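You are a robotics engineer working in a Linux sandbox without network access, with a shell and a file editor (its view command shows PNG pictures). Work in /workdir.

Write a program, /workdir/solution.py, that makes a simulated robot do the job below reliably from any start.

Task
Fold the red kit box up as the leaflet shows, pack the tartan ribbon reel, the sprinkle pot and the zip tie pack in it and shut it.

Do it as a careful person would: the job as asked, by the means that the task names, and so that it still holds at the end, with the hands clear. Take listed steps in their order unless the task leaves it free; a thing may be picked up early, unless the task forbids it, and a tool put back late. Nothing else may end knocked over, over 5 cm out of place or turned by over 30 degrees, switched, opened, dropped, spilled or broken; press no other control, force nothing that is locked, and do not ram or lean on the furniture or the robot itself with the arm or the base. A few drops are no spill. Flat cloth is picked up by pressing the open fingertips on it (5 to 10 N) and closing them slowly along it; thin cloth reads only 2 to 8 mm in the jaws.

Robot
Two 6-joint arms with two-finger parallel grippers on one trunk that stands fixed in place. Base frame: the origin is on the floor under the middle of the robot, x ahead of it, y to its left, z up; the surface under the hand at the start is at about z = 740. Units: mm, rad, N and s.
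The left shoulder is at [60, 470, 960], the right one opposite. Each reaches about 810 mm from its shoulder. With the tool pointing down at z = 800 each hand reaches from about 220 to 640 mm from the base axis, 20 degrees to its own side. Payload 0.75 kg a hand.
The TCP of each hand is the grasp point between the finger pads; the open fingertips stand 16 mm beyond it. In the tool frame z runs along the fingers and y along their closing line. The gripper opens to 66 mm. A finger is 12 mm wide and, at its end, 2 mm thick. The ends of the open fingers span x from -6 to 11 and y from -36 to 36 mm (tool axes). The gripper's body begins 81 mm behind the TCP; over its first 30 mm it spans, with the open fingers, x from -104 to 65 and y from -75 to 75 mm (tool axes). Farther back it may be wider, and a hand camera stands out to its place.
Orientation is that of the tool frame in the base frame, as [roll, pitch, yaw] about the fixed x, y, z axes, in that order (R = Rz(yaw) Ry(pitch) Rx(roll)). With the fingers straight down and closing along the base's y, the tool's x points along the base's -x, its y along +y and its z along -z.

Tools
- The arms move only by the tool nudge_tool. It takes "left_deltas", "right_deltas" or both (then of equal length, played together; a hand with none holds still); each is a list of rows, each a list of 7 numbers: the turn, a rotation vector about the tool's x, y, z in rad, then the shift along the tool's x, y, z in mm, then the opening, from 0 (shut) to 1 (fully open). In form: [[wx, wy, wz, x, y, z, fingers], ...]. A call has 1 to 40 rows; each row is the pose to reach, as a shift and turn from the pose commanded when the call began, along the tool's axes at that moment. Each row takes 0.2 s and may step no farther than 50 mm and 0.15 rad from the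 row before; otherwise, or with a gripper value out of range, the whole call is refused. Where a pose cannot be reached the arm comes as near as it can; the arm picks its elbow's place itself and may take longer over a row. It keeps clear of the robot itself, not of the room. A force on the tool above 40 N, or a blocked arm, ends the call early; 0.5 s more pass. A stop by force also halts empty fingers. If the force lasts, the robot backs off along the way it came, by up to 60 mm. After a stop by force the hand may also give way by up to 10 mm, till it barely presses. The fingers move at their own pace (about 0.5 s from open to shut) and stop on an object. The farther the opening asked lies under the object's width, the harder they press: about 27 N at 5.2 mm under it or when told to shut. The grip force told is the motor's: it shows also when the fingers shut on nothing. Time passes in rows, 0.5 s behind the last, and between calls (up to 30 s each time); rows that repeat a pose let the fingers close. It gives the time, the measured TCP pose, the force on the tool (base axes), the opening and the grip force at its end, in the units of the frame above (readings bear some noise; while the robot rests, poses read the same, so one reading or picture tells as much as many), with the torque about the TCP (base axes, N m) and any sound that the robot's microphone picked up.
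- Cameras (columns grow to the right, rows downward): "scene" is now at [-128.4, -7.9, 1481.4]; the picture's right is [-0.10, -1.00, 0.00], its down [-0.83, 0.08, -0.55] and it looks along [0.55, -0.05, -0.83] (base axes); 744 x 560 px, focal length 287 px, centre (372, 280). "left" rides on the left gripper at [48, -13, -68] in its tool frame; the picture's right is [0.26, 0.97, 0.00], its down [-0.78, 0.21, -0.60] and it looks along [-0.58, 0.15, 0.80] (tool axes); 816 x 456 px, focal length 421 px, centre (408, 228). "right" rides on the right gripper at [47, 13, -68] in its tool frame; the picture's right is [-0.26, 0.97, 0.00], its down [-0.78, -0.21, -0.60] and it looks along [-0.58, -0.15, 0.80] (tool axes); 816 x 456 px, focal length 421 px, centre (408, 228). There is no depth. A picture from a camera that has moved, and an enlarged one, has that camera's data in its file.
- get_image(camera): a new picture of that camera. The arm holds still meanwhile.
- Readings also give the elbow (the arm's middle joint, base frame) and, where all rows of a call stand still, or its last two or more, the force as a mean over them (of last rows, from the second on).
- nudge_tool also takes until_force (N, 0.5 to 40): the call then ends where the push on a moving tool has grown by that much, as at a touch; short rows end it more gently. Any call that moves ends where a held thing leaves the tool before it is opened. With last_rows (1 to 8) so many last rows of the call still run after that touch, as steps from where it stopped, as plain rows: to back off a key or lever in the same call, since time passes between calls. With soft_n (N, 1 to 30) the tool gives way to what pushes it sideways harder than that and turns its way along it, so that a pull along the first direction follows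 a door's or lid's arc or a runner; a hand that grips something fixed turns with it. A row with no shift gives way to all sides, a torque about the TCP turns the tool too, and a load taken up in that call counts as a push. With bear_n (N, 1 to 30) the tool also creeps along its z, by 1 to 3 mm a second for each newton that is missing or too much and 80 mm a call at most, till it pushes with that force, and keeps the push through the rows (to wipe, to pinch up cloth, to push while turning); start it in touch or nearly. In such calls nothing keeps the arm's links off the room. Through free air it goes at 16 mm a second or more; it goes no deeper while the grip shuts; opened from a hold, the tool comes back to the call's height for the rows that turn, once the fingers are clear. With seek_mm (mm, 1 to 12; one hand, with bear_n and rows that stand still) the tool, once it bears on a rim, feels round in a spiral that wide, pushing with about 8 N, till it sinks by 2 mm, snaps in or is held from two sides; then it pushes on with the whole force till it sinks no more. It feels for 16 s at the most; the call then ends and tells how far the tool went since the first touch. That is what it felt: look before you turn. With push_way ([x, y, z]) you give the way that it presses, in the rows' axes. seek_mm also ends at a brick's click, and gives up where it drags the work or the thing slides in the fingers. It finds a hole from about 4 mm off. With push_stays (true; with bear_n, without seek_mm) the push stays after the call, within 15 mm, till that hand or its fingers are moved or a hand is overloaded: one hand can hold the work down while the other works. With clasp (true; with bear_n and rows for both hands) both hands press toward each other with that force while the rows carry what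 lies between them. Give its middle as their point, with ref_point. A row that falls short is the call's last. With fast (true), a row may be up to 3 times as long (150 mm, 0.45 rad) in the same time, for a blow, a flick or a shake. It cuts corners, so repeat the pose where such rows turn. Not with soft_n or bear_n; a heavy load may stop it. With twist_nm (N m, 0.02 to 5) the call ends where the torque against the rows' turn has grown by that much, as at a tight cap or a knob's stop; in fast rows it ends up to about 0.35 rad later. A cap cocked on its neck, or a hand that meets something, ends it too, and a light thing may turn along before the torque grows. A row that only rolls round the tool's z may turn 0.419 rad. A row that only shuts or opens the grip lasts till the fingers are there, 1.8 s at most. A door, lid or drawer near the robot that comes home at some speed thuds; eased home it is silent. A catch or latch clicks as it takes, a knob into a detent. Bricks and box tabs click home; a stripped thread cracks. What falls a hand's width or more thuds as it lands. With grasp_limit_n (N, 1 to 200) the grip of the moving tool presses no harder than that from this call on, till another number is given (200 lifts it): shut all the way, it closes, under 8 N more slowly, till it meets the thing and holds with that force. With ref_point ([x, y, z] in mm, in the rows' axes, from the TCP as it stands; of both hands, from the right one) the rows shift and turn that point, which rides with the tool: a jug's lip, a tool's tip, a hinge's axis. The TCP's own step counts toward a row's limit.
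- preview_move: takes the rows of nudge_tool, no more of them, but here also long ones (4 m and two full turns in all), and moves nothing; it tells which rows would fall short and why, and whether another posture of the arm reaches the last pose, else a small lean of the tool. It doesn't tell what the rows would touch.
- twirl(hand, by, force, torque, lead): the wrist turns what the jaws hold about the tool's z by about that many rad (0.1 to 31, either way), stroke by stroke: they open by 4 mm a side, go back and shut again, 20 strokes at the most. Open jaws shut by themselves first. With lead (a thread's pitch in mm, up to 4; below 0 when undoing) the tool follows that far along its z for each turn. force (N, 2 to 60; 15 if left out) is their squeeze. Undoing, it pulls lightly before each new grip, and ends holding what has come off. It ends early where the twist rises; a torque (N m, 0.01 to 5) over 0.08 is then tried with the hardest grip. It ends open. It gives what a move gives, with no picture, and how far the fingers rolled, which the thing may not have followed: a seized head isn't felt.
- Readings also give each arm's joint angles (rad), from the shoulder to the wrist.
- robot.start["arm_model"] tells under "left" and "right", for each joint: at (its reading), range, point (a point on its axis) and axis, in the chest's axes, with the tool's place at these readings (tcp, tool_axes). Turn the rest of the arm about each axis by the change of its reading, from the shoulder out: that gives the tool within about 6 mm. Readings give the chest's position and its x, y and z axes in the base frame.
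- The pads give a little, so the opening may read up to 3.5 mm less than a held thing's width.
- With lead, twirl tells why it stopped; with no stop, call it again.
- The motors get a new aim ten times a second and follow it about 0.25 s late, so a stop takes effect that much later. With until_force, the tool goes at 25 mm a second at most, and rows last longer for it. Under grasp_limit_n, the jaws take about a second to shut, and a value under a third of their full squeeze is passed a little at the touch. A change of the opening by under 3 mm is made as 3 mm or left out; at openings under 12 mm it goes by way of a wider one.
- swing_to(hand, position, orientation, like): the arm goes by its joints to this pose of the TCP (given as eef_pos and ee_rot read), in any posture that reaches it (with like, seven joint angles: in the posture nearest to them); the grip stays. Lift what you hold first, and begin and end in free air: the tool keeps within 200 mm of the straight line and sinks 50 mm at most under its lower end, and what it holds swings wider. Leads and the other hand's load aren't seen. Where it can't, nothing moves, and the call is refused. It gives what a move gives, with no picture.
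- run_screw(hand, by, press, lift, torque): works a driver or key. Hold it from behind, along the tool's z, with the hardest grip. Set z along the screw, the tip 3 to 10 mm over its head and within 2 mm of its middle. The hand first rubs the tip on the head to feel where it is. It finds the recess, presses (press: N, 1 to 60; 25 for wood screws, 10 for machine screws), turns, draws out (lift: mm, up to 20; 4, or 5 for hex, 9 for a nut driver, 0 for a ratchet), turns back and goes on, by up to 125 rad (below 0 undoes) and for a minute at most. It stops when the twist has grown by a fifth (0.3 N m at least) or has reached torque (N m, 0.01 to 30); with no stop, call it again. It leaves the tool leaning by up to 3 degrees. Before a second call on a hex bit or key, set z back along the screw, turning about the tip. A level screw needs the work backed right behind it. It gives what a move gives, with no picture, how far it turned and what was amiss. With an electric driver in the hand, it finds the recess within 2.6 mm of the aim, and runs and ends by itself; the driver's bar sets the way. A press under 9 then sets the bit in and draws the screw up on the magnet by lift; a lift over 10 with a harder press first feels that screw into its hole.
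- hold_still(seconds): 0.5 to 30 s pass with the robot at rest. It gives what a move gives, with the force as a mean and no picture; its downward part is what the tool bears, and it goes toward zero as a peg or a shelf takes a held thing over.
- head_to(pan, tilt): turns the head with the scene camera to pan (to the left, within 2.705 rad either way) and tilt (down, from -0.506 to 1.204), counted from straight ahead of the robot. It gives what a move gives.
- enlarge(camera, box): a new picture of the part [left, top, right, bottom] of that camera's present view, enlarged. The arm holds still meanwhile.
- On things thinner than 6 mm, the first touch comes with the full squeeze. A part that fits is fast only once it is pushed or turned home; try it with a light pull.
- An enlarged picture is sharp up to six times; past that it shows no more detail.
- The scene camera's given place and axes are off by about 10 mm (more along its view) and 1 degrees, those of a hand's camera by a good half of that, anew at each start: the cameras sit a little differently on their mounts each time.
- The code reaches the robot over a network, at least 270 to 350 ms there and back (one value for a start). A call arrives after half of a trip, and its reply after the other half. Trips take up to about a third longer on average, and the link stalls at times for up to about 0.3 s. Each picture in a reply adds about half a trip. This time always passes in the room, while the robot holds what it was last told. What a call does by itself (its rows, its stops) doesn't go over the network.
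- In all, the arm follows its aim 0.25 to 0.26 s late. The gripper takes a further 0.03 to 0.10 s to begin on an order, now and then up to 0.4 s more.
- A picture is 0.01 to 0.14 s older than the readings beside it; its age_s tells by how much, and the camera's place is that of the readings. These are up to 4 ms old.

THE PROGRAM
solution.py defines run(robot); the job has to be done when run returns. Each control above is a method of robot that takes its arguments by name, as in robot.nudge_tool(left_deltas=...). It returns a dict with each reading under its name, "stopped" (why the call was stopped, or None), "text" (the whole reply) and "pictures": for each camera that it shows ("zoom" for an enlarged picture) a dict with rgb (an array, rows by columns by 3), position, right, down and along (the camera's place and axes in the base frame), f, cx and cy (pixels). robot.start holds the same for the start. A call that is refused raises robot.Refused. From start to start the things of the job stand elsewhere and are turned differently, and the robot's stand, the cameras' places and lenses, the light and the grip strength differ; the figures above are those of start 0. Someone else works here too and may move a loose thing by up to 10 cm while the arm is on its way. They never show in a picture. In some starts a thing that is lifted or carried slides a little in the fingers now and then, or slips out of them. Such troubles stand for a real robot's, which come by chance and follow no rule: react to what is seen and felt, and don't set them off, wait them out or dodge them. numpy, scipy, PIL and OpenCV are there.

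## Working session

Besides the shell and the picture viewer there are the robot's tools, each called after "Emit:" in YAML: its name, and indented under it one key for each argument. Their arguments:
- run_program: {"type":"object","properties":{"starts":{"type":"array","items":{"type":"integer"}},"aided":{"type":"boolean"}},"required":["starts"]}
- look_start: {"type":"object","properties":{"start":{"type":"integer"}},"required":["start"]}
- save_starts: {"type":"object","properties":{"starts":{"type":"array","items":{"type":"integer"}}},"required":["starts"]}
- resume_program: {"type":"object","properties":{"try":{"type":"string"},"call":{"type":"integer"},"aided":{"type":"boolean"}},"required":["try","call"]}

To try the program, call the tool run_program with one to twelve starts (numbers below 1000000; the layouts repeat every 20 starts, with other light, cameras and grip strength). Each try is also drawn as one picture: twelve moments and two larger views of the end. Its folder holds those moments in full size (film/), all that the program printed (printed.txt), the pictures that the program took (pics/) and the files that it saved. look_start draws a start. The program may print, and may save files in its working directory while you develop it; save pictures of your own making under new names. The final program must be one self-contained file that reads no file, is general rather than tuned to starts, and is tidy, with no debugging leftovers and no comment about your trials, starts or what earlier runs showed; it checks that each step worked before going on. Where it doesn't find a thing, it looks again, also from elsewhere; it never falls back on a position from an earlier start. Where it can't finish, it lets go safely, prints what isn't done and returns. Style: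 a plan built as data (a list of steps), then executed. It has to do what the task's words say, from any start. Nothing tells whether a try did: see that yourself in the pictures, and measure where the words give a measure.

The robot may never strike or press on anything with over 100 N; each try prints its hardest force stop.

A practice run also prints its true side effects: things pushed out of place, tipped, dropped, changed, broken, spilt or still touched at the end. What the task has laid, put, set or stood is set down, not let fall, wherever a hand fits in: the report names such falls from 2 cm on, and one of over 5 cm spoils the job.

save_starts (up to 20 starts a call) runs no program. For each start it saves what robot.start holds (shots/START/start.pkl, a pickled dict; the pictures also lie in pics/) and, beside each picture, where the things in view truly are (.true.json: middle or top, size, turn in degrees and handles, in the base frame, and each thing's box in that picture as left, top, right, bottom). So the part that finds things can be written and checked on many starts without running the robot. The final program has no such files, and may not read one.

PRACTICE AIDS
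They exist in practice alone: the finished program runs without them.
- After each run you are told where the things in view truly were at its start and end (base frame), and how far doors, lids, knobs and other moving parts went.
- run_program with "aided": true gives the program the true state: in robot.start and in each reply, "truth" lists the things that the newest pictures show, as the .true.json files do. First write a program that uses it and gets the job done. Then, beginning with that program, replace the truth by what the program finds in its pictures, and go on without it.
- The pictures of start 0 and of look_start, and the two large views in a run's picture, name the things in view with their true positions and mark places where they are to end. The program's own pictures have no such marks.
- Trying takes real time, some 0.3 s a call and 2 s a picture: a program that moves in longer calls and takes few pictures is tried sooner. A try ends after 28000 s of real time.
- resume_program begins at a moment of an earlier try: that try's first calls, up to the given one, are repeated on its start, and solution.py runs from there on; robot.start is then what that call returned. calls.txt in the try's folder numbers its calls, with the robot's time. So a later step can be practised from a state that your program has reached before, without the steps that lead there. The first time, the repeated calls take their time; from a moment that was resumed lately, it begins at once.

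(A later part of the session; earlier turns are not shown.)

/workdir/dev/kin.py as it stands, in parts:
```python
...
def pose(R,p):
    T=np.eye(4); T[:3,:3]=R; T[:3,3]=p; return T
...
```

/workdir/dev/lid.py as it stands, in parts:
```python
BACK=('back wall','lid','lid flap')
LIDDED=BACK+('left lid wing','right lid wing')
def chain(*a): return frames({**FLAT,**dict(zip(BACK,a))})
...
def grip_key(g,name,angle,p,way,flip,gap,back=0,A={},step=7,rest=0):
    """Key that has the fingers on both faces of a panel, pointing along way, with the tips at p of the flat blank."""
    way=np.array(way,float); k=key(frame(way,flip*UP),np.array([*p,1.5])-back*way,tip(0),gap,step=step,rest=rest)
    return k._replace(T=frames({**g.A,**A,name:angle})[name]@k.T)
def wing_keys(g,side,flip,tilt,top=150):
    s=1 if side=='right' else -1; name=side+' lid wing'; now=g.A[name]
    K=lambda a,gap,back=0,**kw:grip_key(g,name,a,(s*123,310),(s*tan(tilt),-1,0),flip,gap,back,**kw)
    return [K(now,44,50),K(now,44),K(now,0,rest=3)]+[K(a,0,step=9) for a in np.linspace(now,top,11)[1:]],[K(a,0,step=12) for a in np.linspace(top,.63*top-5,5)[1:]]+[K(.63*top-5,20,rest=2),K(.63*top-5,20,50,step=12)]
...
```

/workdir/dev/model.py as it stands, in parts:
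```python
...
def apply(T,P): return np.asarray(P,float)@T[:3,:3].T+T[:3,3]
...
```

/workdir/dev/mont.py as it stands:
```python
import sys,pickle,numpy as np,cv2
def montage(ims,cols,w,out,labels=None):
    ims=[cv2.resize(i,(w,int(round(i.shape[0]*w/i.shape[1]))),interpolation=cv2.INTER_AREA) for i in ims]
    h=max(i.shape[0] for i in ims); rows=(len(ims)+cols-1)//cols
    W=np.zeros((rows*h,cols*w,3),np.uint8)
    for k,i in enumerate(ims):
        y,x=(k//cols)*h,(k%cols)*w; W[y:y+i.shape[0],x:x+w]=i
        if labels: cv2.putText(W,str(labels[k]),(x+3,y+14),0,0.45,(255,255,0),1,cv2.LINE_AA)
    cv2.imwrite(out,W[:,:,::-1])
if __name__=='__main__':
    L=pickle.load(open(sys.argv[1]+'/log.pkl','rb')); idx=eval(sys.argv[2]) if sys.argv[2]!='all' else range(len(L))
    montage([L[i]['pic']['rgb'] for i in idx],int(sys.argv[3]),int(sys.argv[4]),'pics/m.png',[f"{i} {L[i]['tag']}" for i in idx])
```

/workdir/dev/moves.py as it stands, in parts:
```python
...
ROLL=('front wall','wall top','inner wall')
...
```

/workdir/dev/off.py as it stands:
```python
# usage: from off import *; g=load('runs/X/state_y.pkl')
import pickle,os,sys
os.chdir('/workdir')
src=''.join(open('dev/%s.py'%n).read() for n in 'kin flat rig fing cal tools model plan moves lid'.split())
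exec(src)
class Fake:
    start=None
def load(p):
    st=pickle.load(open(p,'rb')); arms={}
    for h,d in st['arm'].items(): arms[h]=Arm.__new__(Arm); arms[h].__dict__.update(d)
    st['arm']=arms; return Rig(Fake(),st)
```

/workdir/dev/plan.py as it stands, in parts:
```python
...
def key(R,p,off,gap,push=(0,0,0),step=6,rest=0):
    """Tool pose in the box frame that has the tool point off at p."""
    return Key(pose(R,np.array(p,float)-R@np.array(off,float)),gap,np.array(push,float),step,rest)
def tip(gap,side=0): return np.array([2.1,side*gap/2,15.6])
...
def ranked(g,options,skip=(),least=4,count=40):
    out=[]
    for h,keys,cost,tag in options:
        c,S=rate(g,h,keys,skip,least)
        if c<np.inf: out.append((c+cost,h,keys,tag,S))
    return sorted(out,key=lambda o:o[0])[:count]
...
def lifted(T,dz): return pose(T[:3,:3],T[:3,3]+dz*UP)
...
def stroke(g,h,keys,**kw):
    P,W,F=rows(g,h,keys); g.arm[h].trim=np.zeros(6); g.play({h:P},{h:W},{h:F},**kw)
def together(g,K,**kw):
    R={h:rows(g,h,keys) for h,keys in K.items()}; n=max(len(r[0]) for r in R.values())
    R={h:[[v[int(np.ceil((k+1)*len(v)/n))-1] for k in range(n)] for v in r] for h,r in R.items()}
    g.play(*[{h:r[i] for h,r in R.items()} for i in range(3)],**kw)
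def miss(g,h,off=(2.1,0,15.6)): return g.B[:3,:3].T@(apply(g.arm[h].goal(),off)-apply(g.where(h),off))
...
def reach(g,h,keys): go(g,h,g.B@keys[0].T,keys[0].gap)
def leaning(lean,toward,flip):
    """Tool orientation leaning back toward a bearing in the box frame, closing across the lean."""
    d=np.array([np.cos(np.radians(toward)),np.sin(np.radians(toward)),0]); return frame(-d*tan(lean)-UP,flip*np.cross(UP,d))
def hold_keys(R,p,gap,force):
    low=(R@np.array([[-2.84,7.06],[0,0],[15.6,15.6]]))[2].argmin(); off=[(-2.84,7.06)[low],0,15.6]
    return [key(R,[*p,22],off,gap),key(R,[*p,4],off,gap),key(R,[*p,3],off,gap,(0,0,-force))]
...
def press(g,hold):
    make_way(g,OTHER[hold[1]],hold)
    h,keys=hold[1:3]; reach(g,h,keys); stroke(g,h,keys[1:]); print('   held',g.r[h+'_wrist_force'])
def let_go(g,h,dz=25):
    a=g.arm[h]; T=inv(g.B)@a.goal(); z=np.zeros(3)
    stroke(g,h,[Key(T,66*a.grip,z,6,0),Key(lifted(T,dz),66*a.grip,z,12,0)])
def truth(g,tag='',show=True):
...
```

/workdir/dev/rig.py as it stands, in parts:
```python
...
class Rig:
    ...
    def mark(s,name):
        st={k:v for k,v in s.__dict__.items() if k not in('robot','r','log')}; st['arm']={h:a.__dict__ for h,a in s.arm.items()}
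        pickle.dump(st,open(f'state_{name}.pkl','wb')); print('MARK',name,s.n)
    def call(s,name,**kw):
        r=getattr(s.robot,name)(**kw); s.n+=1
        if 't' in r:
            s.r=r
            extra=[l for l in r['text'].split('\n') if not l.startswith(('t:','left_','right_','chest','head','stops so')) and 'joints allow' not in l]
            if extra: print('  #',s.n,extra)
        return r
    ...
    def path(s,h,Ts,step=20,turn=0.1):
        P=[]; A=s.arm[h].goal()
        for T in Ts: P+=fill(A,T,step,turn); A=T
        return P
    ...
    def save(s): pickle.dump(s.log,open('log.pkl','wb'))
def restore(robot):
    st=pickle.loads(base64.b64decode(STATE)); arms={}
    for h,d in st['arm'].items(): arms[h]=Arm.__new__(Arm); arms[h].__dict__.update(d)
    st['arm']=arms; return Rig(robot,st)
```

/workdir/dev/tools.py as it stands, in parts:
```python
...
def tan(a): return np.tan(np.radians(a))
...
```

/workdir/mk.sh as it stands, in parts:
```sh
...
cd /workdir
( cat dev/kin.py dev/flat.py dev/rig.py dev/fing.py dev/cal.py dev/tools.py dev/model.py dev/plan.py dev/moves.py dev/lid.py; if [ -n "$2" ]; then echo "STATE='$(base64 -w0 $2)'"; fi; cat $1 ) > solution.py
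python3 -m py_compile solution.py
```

Emit:
resume_program:
  try: "058_start14"
  call: 223
  aided: true

```text
start 14: the program ran to its end; ended at 817 s after 50 calls; force stops 0; side effects: kit box is still touched; picture: runs/061_start14/film.png
truly, at the start (base frame, mm): red kit box middle [374.0, -83.0, 741.0], turned -180.0 degrees; tartan ribbon reel middle [309.0, 228.0, 756.0], turned -92.0 degrees; red kit box inside top [374.0, -85.0, 743.0], turned -180.0 degrees; sprinkle pot middle [394.0, 225.0, 757.0], turned -92.0 degrees; zip tie pack middle [479.0, 222.0, 754.0], turned -92.0 degrees; towel middle [480.0, 433.0, 761.0], its own corners [[614.0, 447.0, 742.0], [541.0, 495.0, 741.0], [345.0, 369.0, 763.0], [471.0, 448.0, 783.0]], 21% lying open; trims tray middle [399.0, 225.0, 746.0], turned -92.0 degrees; red kit box front wall middle [373.0, 44.0, 741.0], turned to -0.0 degrees (shut 90.0, open 0.0); red kit box right side middle [252.0, -84.0, 741.0], turned to 0.0 degrees (shut 90.0, open 0.0); red kit box wall top middle [373.0, 73.0, 741.0], turned to -0.0 degrees (shut 90.0, open 0.0); red kit box right front ear middle [251.0, 44.0, 741.0], turned to -0.0 degrees (shut 90.0, open 0.0); red kit box left side middle [496.0, -83.0, 741.0], turned to 0.0 degrees (shut 90.0, open 0.0); red kit box inner wall middle [373.0, 101.0, 741.0], turned to 0.0 degrees (shut 90.0, open 0.0); red kit box back wall middle [375.0, -211.0, 741.0], turned to -0.0 degrees (shut 90.0, open 0.0); red kit box left front ear middle [495.0, 45.0, 741.0], turned to -0.0 degrees (shut 90.0, open 0.0); red kit box right back ear middle [253.0, -211.0, 741.0], turned to 0.0 degrees (shut 90.0, open 0.0)
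truly, at the end (base frame, mm): red kit box middle [381.0, -91.0, 741.0], turned -179.0 degrees; tartan ribbon reel middle [309.0, 228.0, 756.0], turned -92.0 degrees; red kit box inside top [381.0, -92.0, 743.0], turned -179.0 degrees; sprinkle pot middle [394.0, 225.0, 757.0], turned -92.0 degrees; zip tie pack middle [479.0, 222.0, 754.0], turned -92.0 degrees; red kit box inner wall middle [380.0, 4.0, 768.0], turned to 97.6 degrees (shut 90.0, open 0.0); red kit box front wall middle [380.0, 11.0, 767.0], turned to 89.5 degrees (shut 90.0, open 0.0); red kit box wall top middle [380.0, 8.0, 793.0], turned to 81.5 degrees (shut 90.0, open 0.0); red kit box right front ear middle [313.0, 7.0, 767.0], turned to 89.6 degrees (shut 90.0, open 0.0); red kit box left side middle [477.0, -90.0, 767.0], turned to 91.0 degrees (shut 90.0, open 0.0); red kit box right side middle [285.0, -92.0, 767.0], turned to 90.0 degrees (shut 90.0, open 0.0); red kit box lid flap middle [385.0, -390.0, 916.0], turned to -9.0 degrees (shut 90.0, open 0.0); red kit box left lid wing middle [478.0, -292.0, 852.0], turned to 83.9 degrees (shut 90.0, open 0.0); red kit box left back ear middle [450.0, -190.0, 767.0], turned to 86.8 degrees (shut 90.0, open 0.0); red kit box right back ear middle [315.0, -191.0, 767.0], turned to 87.3 degrees (shut 90.0, open 0.0); red kit box back wall middle [383.0, -214.0, 755.0], turned to 30.5 degrees (shut 90.0, open 0.0)
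truly, parts that move: red kit box front wall turns from 90 (shut) to 0 (open) degrees: -0 at the start, -0 to 89.5 on the way, 89.5 at the end; red kit box right side turns from 90 (shut) to 0 (open) degrees: 0 at the start, 0 to 90 on the way, 90 at the end; red kit box wall top turns from 90 (shut) to 0 (open) degrees: -0 at the start, -0 to 81.5 on the way, 81.5 at the end; red kit box right front ear turns from 90 (shut) to 0 (open) degrees: -0 at the start, -0 to 89.6 on the way, 89.6 at the end; red kit box left side turns from 90 (shut) to 0 (open) degrees: 0 at the start, 0 to 91.4 on the way, 91 at the end; red kit box inner wall turns from 90 (shut) to 0 (open) degrees: 0 at the start, 0 to 97.6 on the way, 97.6 at the end; red kit box back wall turns from 90 (shut) to 0 (open) degrees: -0 at the start, -0 to 76.5 on the way, 30.5 at the end; red kit box left front ear turns from 90 (shut) to 0 (open) degrees: -0 at the start, -0 to -0 on the way, -0 at the end
  pair 2.2 r 0.0 (0,0,-1) l 2.2 ((0,-40),12,-20,-1) gap 211
   held [-2.3, 2.2, 25.0]
held [378. -93.] 179.3 fw=90 wt=82 iw=98 rs=90 rfe=90 rbe=87 ls=91 lfe?90 lbe=86
4.8 12 [378. -92.] 179.5 l=14 lf=2
3.9 15 [378. -92.] 179.6 l=30
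lifted [378. -92.] 179.7 l=5
1.2510118981421693e-08 (0, 0, -1)
5 [378. -91.] 179.7 l=19
7 [378. -86.] 179.7 l=30
9 [378. -92.] 179.7 bw=37 l=38
11 [378. -92.] 179.7 bw=54 l=42 lbe=88
13 [378. -92.] 179.7 bw=71
15 [380. -90.] 180.0 bw=76 l=43 lf=8 rbe=89
raised [380. -90.] 180.2 bw=31 l=20 lf=1
MARK raised 249
0.5255592118251569 (1, -10)
1.8 [ 0. -0.  2.] 3 [380. -91.] 180.0 
1.9 [-1. -1.  2.] 6 [380. -90.] 180.0 rlw=44
1.8 [-2.  0.  2.] 10 [380. -91.] 180.2 l=22 rlw=105
3.0 [-5. -3.  3.] 13 [381. -90.] 180.3 l=14 lf=-21 rlw=141
right wing [381. -90.] 180.4 l=18 lf=-8 rlw=84
MARK rightwing 261
1.0547587390103201 (-1, -10)
1.8 [0. 1. 2.] 3 [381. -91.] 180.4 
1.9 [-1.  1.  1.] 6 [381. -90.] 180.4 llw=43
1.9 [-1.  1.  1.] 10 [381. -90.] 180.4 llw=103
3.0 [ 1. -1.  1.] 13 [381. -89.] 180.5 l=11 lf=-22 llw=140
left wing [381. -90.] 180.7 lf=-9 llw=84
MARK leftwing 273
```

```bash
cd /workdir
python3 - <<'E'
import pickle
L=pickle.load(open('/workdir/runs/061_start14/log.pkl','rb')); print([(i,e['tag']) for i,e in enumerate(L)])
E
python3 dev/mont.py runs/061_start14 "[10,14,19,20]" 2 520
```

```text
[(0, 'held'), (1, '12'), (2, '15'), (3, 'lifted'), (4, '5'), (5, '7'), (6, '9'), (7, '11'), (8, '13'), (9, '15'), (10, 'raised'), (11, '3'), (12, '6'), (13, '10'), (14, '13'), (15, 'right wing'), (16, '3'), (17, '6'), (18, '10'), (19, '13'), (20, 'left wing')]
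```

View /workdir/pics/m.png

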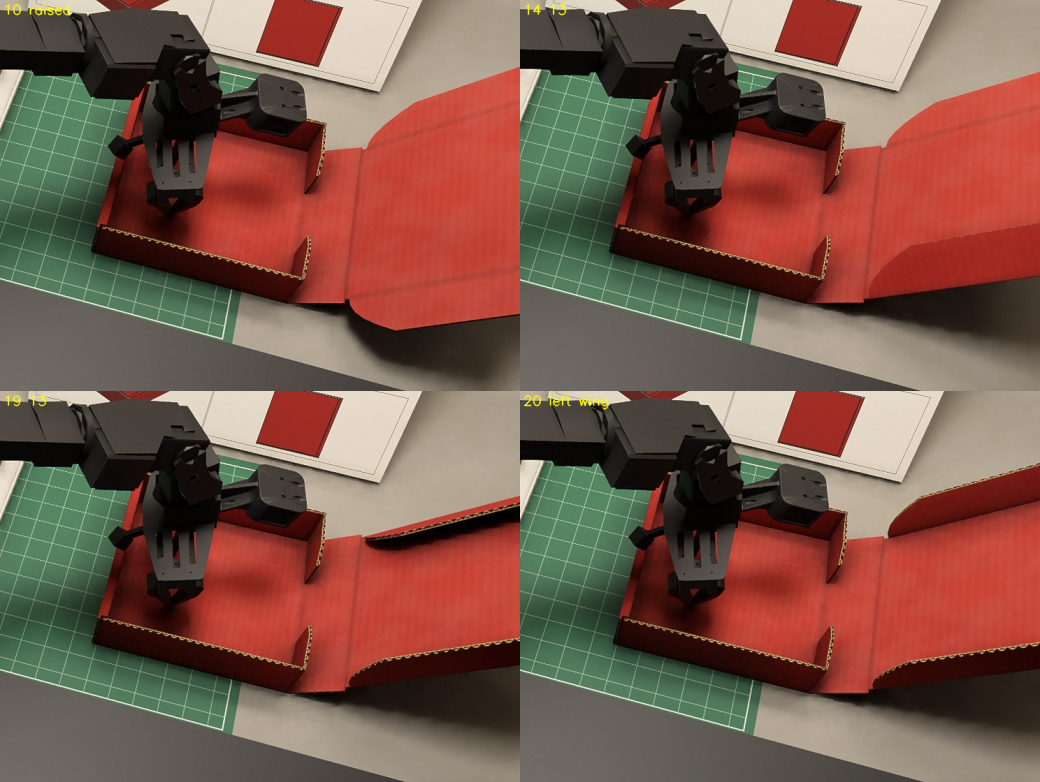

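```bash
cd /workdir && python3 - <<'E'
s=open('dev/lid.py').read()
a=s.index("def wing_keys")
s=s[:a]+'''def wing_keys(g,side,flip,tilt,top=160):
    s=1 if side=='right' else -1; name=side+' lid wing'; now=g.A[name]; rest=.63*top-5
    K=lambda a,gap,back=0,**kw:grip_key(g,name,a,(s*121,308),(-s*tan(np.interp(a,(40,140),(10,tilt))),-1,0),flip,gap,back,**kw)
    return [K(now,44,50),K(now,44),K(now,0,rest=3)]+[K(a,0,step=9) for a in np.linspace(now,top,11)[1:]],[K(a,0,step=12) for a in np.linspace(top,rest,5)[1:]]+[K(rest,20,rest=2),K(rest,20,50,step=12)]
def fold_wing(g,side):
    t=ranked(g,[('right',sum(wing_keys(g,side,*t),[]),0,t) for t in product((1,-1),(30,))],LIDDED)[0]; print(t[0],t[3])
    K,back=wing_keys(g,side,*t[3]); reach(g,'right',K); stroke(g,'right',K[1:]); print(g.r['right_opening'],miss(g,'right').round(),end=' '); truth(g,'deep')
    g.call('hold_still',seconds=15); stroke(g,'right',back); truth(g,side+' wing')
def flap_keys(g,x,flip,low,top=105):
    now=g.A['lid flap']; rest=.63*top-8
    def K(a,gap,back=0,**kw):
        k=np.interp(a,(20,top),(1,low)); return grip_key(g,'lid flap',a,(x,366),(0,-1,0),flip,gap,back,{n:k*g.A[n] for n in BACK[:2]},**kw)
    return [K(now,44,50),K(now,44),K(now,0,rest=3)]+[K(a,0,step=9) for a in np.linspace(now,top,9)[1:]],[K(a,0,step=12) for a in np.linspace(top,rest,4)[1:]]+[K(rest,36,rest=2),K(rest,36,45,step=12)]
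def fold_flap(g):
    R=ranked(g,[('right',sum(flap_keys(g,*t),[]),(1-t[2])*3+abs(t[0])/40,t) for t in product((0,-30,30),(1,-1),(1,.8,.6,.4))],LIDDED); t=R[0]; print(t[0],t[3])
    K,back=flap_keys(g,*t[3]); reach(g,'right',K); stroke(g,'right',K[1:]); print(g.r['right_opening'],miss(g,'right').round(),end=' '); truth(g,'deep')
    stroke(g,'right',back); truth(g,'flap')
def pusher(lean,toward,flip,gap=0):
    """Key maker for both fingertips together."""
    R=leaning(lean,toward,flip); return lambda p,push=(0,0,0),step=9,rest=0:key(R,p,tip(0),gap,push,step,rest)
def shut_keys(g,x,lean,toward,flip):
    K=pusher(lean,toward,flip); b,l=g.A['back wall'],g.A['lid']
    def at(b,l,s,off=0,force=0,**kw):
        F=chain(b,l,0)['lid']; return K(apply(F,[x,152.7+s,-3-off]),force*F[:3,2],**kw)
    keys=[at(b,l,172,30),at(b,l,172,10)]+[at(b+(68-b)*t,l+(32-l)*t,172) for t in(.25,.5,.75,1)]+[at(76,32,120,0,1),at(86,32,65,0,2),at(90,36,60,0,3,step=5)]
    return keys+[at(90,l,60,0,3,step=3) for l in(45,55,63,72)],[at(90,l,60,0,f,step=2) for l,f in((72,8),(78,9),(86,12))]
def tuck_flap_keys(g,x,lean,toward,flip):
    K=pusher(lean,toward,flip,40); now=g.A['lid flap']; edge=lambda a:apply(chain(90,72,a)['lid flap'],[x,389,0])
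    keys=[K(edge(now)+[0,-22,-8]),K(edge(now)+[0,-6,-12])]+[K(edge(a)+[0,0,-12],(0,7,0),4) for a in np.linspace(now+5,85,3)]
    return keys+[K([x,-88,58],(0,6,0),4)],[K([x,-104,62],step=6),K([x,-110,85])]
def shut(g):
    let_go(g,'left')
    t=ranked(g,[('left',[k._replace(T=lifted(k.T,51.5)) for k in hold_keys(leaning(lean,toward,flip),(x,-98.5),40,15)],abs(lean-40)/10+abs(toward+90)/20+abs(x)/40,(x,lean,toward,flip)) for x,lean,toward,flip in product((0,),(32,40,48),(-90,-80),(1,-1))],ROLL+('left front ear','right front ear'))
    t=[o for o in t if o[2][0].T[2,0]>0][0]; print(t[0],t[3]); press(g,t)
    r=ranked(g,[('right',sum(shut_keys(g,*t),[]),abs(t[1]-48)/10+abs(t[2]-90)/30,t) for t in product((0,),(40,48,55),(90,70,50),(1,-1))],LIDDED); r=[o for o in r if o[2][0].T[2,0]>0][0]; print(r[0],r[3])
    K,down=shut_keys(g,*r[3]); reach(g,'right',K)
    for a,b in((1,6),(6,9),(9,11),(11,13)): stroke(g,'right',K[a:b]); print(miss(g,'right').round(),end=' '); truth(g,str(b))
    g.mark('ajar'); let_go(g,'left',6); F,out=tuck_flap_keys(g,0,30,*t[3][2:]); stroke(g,'left',[F[0]._replace(T=F[0].T@pose(np.eye(3),[0,0,0]))._replace(T=pose(F[0].T[:3,:3],F[0].T[:3,3]*[1,1,0]+[0,0,78])),*F[:2]])
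    together(g,{'left':F[2:],'right':down[:1]}); print(miss(g,'left').round(),end=' '); truth(g,'flap pushed')
    stroke(g,'right',down[1:]); truth(g,'down'); stroke(g,'left',out); truth(g,'out')
    P=[k._replace(T=lifted(k.T,51.5)) for k in hold_keys(leaning(30,*t[3][2:]),(0,-78),40,20)]; stroke(g,'left',[P[0]._replace(T=lifted(P[0].T,10)),*P[1:]]); truth(g,'pressed')
    let_go(g,'right'); let_go(g,'left'); g.call('hold_still',seconds=5); truth(g,'end')
'''
open('dev/lid.py','w').write(s)
E
cat > dev/e18.py <<'E'
def run(robot):
    g=restore(robot)
    try:
        for s in('right','left'): fold_wing(g,s)
        g.mark('wings'); fold_flap(g); g.mark('flap'); shut(g)
    except Stuck as e: print('STUCK',e)
    finally: g.save()
E
cat > /tmp/t.py <<'E'
import sys; sys.path.insert(0,'/workdir/dev')
from off import *
g=load('runs/061_start14/state_raised.pkl')
for side in('left','right'): print([(round(o[0],1),o[3]) for o in ranked(g,[('right',sum(wing_keys(g,side,*t),[]),0,t) for t in product((1,-1),(30,20))],LIDDED)])
g=load('runs/061_start14/state_leftwing.pkl')
print([(round(o[0],1),o[3]) for o in ranked(g,[('right',sum(flap_keys(g,*t),[]),0,t) for t in product((0,),(1,-1),(1,.8,.6,.4))],LIDDED)])
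print([(round(o[0],1),o[3],o[2][0].T[2,0]>0) for o in ranked(g,[('right',sum(shut_keys(g,*t),[]),0,t) for t in product((0,),(40,48,55),(90,70,50),(1,-1))],LIDDED)])
print([(round(o[0],1),o[3],o[2][0].T[2,0]>0) for o in ranked(g,[('left',[k._replace(T=lifted(k.T,51.5)) for k in hold_keys(leaning(lean,toward,flip),(x,-98.5),40,15)],0,(x,lean,toward,flip)) for x,lean,toward,flip in product((0,),(32,40,48),(-90,-80),(1,-1))],ROLL+('left front ear','right front ear'))])
E
python3 /tmp/t.py | sed 's/np.float64//g; s/np.True_/T/g; s/np.False_/F/g'
```

```text
[((0.8), (-1, 30)), ((0.8), (-1, 20))]
[((0.1), (1, 30)), ((0.1), (1, 20))]
[((0.1), (0, 1, 1)), ((0.1), (0, 1, 0.8)), ((0.1), (0, 1, 0.6)), ((0.1), (0, 1, 0.4))]
[((0.4), (0, 40, 90, -1), F), ((0.4), (0, 40, 90, 1), T), ((1.1), (0, 48, 90, -1), F), ((1.1), (0, 48, 90, 1), T), ((1.7), (0, 55, 90, -1), F), ((1.7), (0, 55, 90, 1), T), ((2.4), (0, 40, 70, -1), F), ((2.5), (0, 40, 70, 1), T), ((4.0), (0, 48, 70, -1), F), ((4.1), (0, 48, 70, 1), T), ((5.3), (0, 55, 70, -1), F), ((5.4), (0, 55, 70, 1), T)]
[(0.0, (0, 32, -90, 1), T), (0.0, (0, 32, -90, -1), F), ((0.1), (0, 32, -80, -1), F), ((0.1), (0, 32, -80, 1), T), ((0.1), (0, 40, -90, -1), F), ((0.2), (0, 40, -90, 1), T), ((0.8), (0, 40, -80, -1), F), ((0.9), (0, 40, -80, 1), T), ((1.0), (0, 48, -90, -1), F), ((1.1), (0, 48, -90, 1), T), ((2.4), (0, 48, -80, -1), F), ((2.5), (0, 48, -80, 1), T)]
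```

```bash
cd /workdir && ls dev runs | head -120 && cat mk.sh && wc -l dev/*.py
```

```text
dev:
base0.py
cal.py
crop.py
dry.py
e1.py
e10.py
e11.py
e12.py
e13.py
e14.py
e15.py
e16.py
e17.py
e18.py
e2.py
e3.py
e4.py
e5.py
e6.py
e7.py
e8.py
e9.py
fing.py
flat.py
kin.py
lay.py
lid.py
model.py
mont.py
moves.py
off.py
ortho.npy
plan.py
rig.py
show.py
t1.py
t10.py
t2.py
t3.py
t4.py
t5.py
t6.py
t7.py
t8.py
t9.py
tools.py
top.py

runs:
002_start9
003_start14
004_start14
005_start16
006_start14
007_start19
007_start5
008_start14
009_start14
010_start14
011_start14
012_start14
013_start14
014_start14
015_start14
016_start14
017_start14
018_start14
019_start14
020_start14
021_start14
022_start14
023_start14
024_start14
025_start14
026_start14
027_start14
028_start14
029_start14
030_start14
031_start14
032_start14
033_start14
034_start14
035_start14
036_start14
037_start14
038_start14
039_start14
040_start14
041_start14
042_start14
043_start14
044_start14
045_start14
046_start14
047_start14
048_start14
049_start14
050_start14
051_start14
052_start14
053_start14
054_start14
055_start14
056_start14
057_start14
058_start14
059_start14
060_start14
061_start14
#!/bin/bash
# mk.sh main.py [state.pkl]
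cd /workdir
( cat dev/kin.py dev/flat.py dev/rig.py dev/fing.py dev/cal.py dev/tools.py dev/model.py dev/plan.py dev/moves.py dev/lid.py; if [ -n "$2" ]; then echo "STATE='$(base64 -w0 $2)'"; fi; cat $1 ) > solution.py
python3 -m py_compile solution.py
   50 dev/base0.py
   44 dev/cal.py
    5 dev/crop.py
   16 dev/dry.py
   36 dev/e1.py
   22 dev/e10.py
   20 dev/e11.py
    8 dev/e12.py
   18 dev/e13.py
    5 dev/e14.py
   18 dev/e15.py
    8 dev/e16.py
   11 dev/e17.py
    7 dev/e18.py
   16 dev/e2.py
   15 dev/e3.py
   20 dev/e4.py
    4 dev/e5.py
   18 dev/e6.py
   16 dev/e7.py
   27 dev/e8.py
   23 dev/e9.py
   29 dev/fing.py
   61 dev/flat.py
   39 dev/kin.py
    8 dev/lay.py
   72 dev/lid.py
   42 dev/model.py
   12 dev/mont.py
  108 dev/moves.py
   11 dev/off.py
  132 dev/plan.py
  106 dev/rig.py
   13 dev/show.py
   11 dev/t1.py
   16 dev/t10.py
   26 dev/t2.py
   14 dev/t3.py
   42 dev/t4.py
   16 dev/t5.py
   21 dev/t6.py
   12 dev/t7.py
    9 dev/t8.py
   38 dev/t9.py
   49 dev/tools.py
   14 dev/top.py
 1308 total
```

```bash
cd /workdir && cat dev/lid.py dev/e18.py
```

```text
BACK=('back wall','lid','lid flap')
LIDDED=BACK+('left lid wing','right lid wing')
def chain(*a): return frames({**FLAT,**dict(zip(BACK,a))})
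def lift_keys(x,lean,flip,force=11,top=30):
    u=np.array([0,1.,0]); K=scooper(u,lean,flip); c=np.array([x,152.7,1.5]); keys=crack_keys(K,c,u,236.3,force,top)[0][:4]
    way=lambda a:np.array([0,np.cos(np.radians(a)),np.sin(np.radians(a))])
    keys[0]=K(c+243*u+40*UP)
    keys+=[K(c+236*way(a)-2.3*way(a+90),-force*way(a)+way(a+90),min(9,1+3*a)) for a in(.3,1,3,*np.linspace(7,top,8))]
    return keys,[K(c+236*way(top-8),-2*way(top),9),K(c+260*way(top-12),step=9)]
def raise_keys(g,x,lean,flip,top=30):
    K=scooper(np.array([0,1.,0]),lean,flip,35); z=K([0,0,0]).T[:3,2]; edge=apply(frames(g.A)['lid flap'],[x,389,0])
    def at(t,depth=45,step=11,rest=0):
        F=chain(min(t,90),max(t-90,0),0)['lid flap']; return K(apply(F,[x,389,0])+depth*(z if t<55 else -F[:3,1]),step=step,rest=rest)
    low=np.array([x,edge[1],max(edge[2]-25,-1)]); first=np.degrees(np.arcsin(min(1,(edge[2]+40)/287)))
    keys=[K(low+[0,22,50]),K(low+[0,22,0],-2*UP,rest=1),K(low-[0,18,0],-2*UP)]+[at(t) for t in np.linspace(first,90+top,11)]
    return keys+[keys[-1]._replace(rest=15)],[at(t,step=16) for t in np.linspace(90+top,45,7)[1:]]+[at(45,-25,16)]
def raise_lid(g):
    work=[('right',sum(lift_keys(*t),[]),(t[1]/4)**2+(t[0]/60)**2,t) for t in product((0,-30,30),(0,4,-4),(1,-1))]
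    w,hold=best_pair(ranked(g,work,LIDDED),holds(g,['left'],[(x,y) for x in(0,30) for y in(-40,-60)],21),lambda w,h:((w[0]-h[0][0])/20)**2)
    press(g,hold); truth(g,'held'); K,back=lift_keys(*w[3]); reach(g,'right',K)
    for a,b in((1,12),(12,15)): stroke(g,'right',K[a:b]); print(g.r['right_grasp_force'],end=' '); truth(g,str(b))
    stroke(g,'right',back); truth(g,'lifted')
    t=ranked(g,[('right',sum(raise_keys(g,*t),[]),(t[1]/15)**2+(t[0]/60)**2,t) for t in product((0,-30,30),(0,12,-12),(1,-1))],LIDDED)[0]; print(t[0],t[3])
    K,back=raise_keys(g,*t[3]); reach(g,'right',K)
    for a,b in((1,5),(5,7),(7,9),(9,11),(11,13),(13,15)): stroke(g,'right',K[a:b]); truth(g,str(b))
    stroke(g,'right',back); truth(g,'raised')
def grip_key(g,name,angle,p,way,flip,gap,back=0,A={},step=7,rest=0):
    """Key that has the fingers on both faces of a panel, pointing along way, with the tips at p of the flat blank."""
    way=np.array(way,float); k=key(frame(way,flip*UP),np.array([*p,1.5])-back*way,tip(0),gap,step=step,rest=rest)
    return k._replace(T=frames({**g.A,**A,name:angle})[name]@k.T)
def wing_keys(g,side,flip,tilt,top=160):
    s=1 if side=='right' else -1; name=side+' lid wing'; now=g.A[name]; rest=.63*top-5
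    K=lambda a,gap,back=0,**kw:grip_key(g,name,a,(s*121,308),(-s*tan(np.interp(a,(40,140),(10,tilt))),-1,0),flip,gap,back,**kw)
    return [K(now,44,50),K(now,44),K(now,0,rest=3)]+[K(a,0,step=9) for a in np.linspace(now,top,11)[1:]],[K(a,0,step=12) for a in np.linspace(top,rest,5)[1:]]+[K(rest,20,rest=2),K(rest,20,50,step=12)]
def fold_wing(g,side):
    t=ranked(g,[('right',sum(wing_keys(g,side,*t),[]),0,t) for t in product((1,-1),(30,))],LIDDED)[0]; print(t[0],t[3])
    K,back=wing_keys(g,side,*t[3]); reach(g,'right',K); stroke(g,'right',K[1:]); print(g.r['right_opening'],miss(g,'right').round(),end=' '); truth(g,'deep')
    g.call('hold_still',seconds=15); stroke(g,'right',back); truth(g,side+' wing')
def flap_keys(g,x,flip,low,top=105):
    now=g.A['lid flap']; rest=.63*top-8
    def K(a,gap,back=0,**kw):
        k=np.interp(a,(20,top),(1,low)); return grip_key(g,'lid flap',a,(x,366),(0,-1,0),flip,gap,back,{n:k*g.A[n] for n in BACK[:2]},**kw)
    return [K(now,44,50),K(now,44),K(now,0,rest=3)]+[K(a,0,step=9) for a in np.linspace(now,top,9)[1:]],[K(a,0,step=12) for a in np.linspace(top,rest,4)[1:]]+[K(rest,36,rest=2),K(rest,36,45,step=12)]
def fold_flap(g):
    R=ranked(g,[('right',sum(flap_keys(g,*t),[]),(1-t[2])*3+abs(t[0])/40,t) for t in product((0,-30,30),(1,-1),(1,.8,.6,.4))],LIDDED); t=R[0]; print(t[0],t[3])
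    K,back=flap_keys(g,*t[3]); reach(g,'right',K); stroke(g,'right',K[1:]); print(g.r['right_opening'],miss(g,'right').round(),end=' '); truth(g,'deep')
    stroke(g,'right',back); truth(g,'flap')
def pusher(lean,toward,flip,gap=0):
    """Key maker for both fingertips together."""
    R=leaning(lean,toward,flip); return lambda p,push=(0,0,0),step=9,rest=0:key(R,p,tip(0),gap,push,step,rest)
def shut_keys(g,x,lean,toward,flip):
    K=pusher(lean,toward,flip); b,l=g.A['back wall'],g.A['lid']
    def at(b,l,s,off=0,force=0,**kw):
        F=chain(b,l,0)['lid']; return K(apply(F,[x,152.7+s,-3-off]),force*F[:3,2],**kw)
    keys=[at(b,l,172,30),at(b,l,172,10)]+[at(b+(68-b)*t,l+(32-l)*t,172) for t in(.25,.5,.75,1)]+[at(76,32,120,0,1),at(86,32,65,0,2),at(90,36,60,0,3,step=5)]
    return keys+[at(90,l,60,0,3,step=3) for l in(45,55,63,72)],[at(90,l,60,0,f,step=2) for l,f in((72,8),(78,9),(86,12))]
def tuck_flap_keys(g,x,lean,toward,flip):
    K=pusher(lean,toward,flip,40); now=g.A['lid flap']; edge=lambda a:apply(chain(90,72,a)['lid flap'],[x,389,0])
    keys=[K(edge(now)+[0,-22,-8]),K(edge(now)+[0,-6,-12])]+[K(edge(a)+[0,0,-12],(0,7,0),4) for a in np.linspace(now+5,85,3)]
    return keys+[K([x,-88,58],(0,6,0),4)],[K([x,-104,62],step=6),K([x,-110,85])]
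def shut(g):
    let_go(g,'left')
    t=ranked(g,[('left',[k._replace(T=lifted(k.T,51.5)) for k in hold_keys(leaning(lean,toward,flip),(x,-98.5),40,15)],abs(lean-40)/10+abs(toward+90)/20+abs(x)/40,(x,lean,toward,flip)) for x,lean,toward,flip in product((0,),(32,40,48),(-90,-80),(1,-1))],ROLL+('left front ear','right front ear'))
    t=[o for o in t if o[2][0].T[2,0]>0][0]; print(t[0],t[3]); press(g,t)
    r=ranked(g,[('right',sum(shut_keys(g,*t),[]),abs(t[1]-48)/10+abs(t[2]-90)/30,t) for t in product((0,),(40,48,55),(90,70,50),(1,-1))],LIDDED); r=[o for o in r if o[2][0].T[2,0]>0][0]; print(r[0],r[3])
    K,down=shut_keys(g,*r[3]); reach(g,'right',K)
    for a,b in((1,6),(6,9),(9,11),(11,13)): stroke(g,'right',K[a:b]); print(miss(g,'right').round(),end=' '); truth(g,str(b))
    g.mark('ajar'); let_go(g,'left',6); F,out=tuck_flap_keys(g,0,30,*t[3][2:]); stroke(g,'left',[F[0]._replace(T=F[0].T@pose(np.eye(3),[0,0,0]))._replace(T=pose(F[0].T[:3,:3],F[0].T[:3,3]*[1,1,0]+[0,0,78])),*F[:2]])
    together(g,{'left':F[2:],'right':down[:1]}); print(miss(g,'left').round(),end=' '); truth(g,'flap pushed')
    stroke(g,'right',down[1:]); truth(g,'down'); stroke(g,'left',out); truth(g,'out')
    P=[k._replace(T=lifted(k.T,51.5)) for k in hold_keys(leaning(30,*t[3][2:]),(0,-78),40,20)]; stroke(g,'left',[P[0]._replace(T=lifted(P[0].T,10)),*P[1:]]); truth(g,'pressed')
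    let_go(g,'right'); let_go(g,'left'); g.call('hold_still',seconds=5); truth(g,'end')
def run(robot):
    g=restore(robot)
    try:
        for s in('right','left'): fold_wing(g,s)
        g.mark('wings'); fold_flap(g); g.mark('flap'); shut(g)
    except Stuck as e: print('STUCK',e)
    finally: g.save()
```

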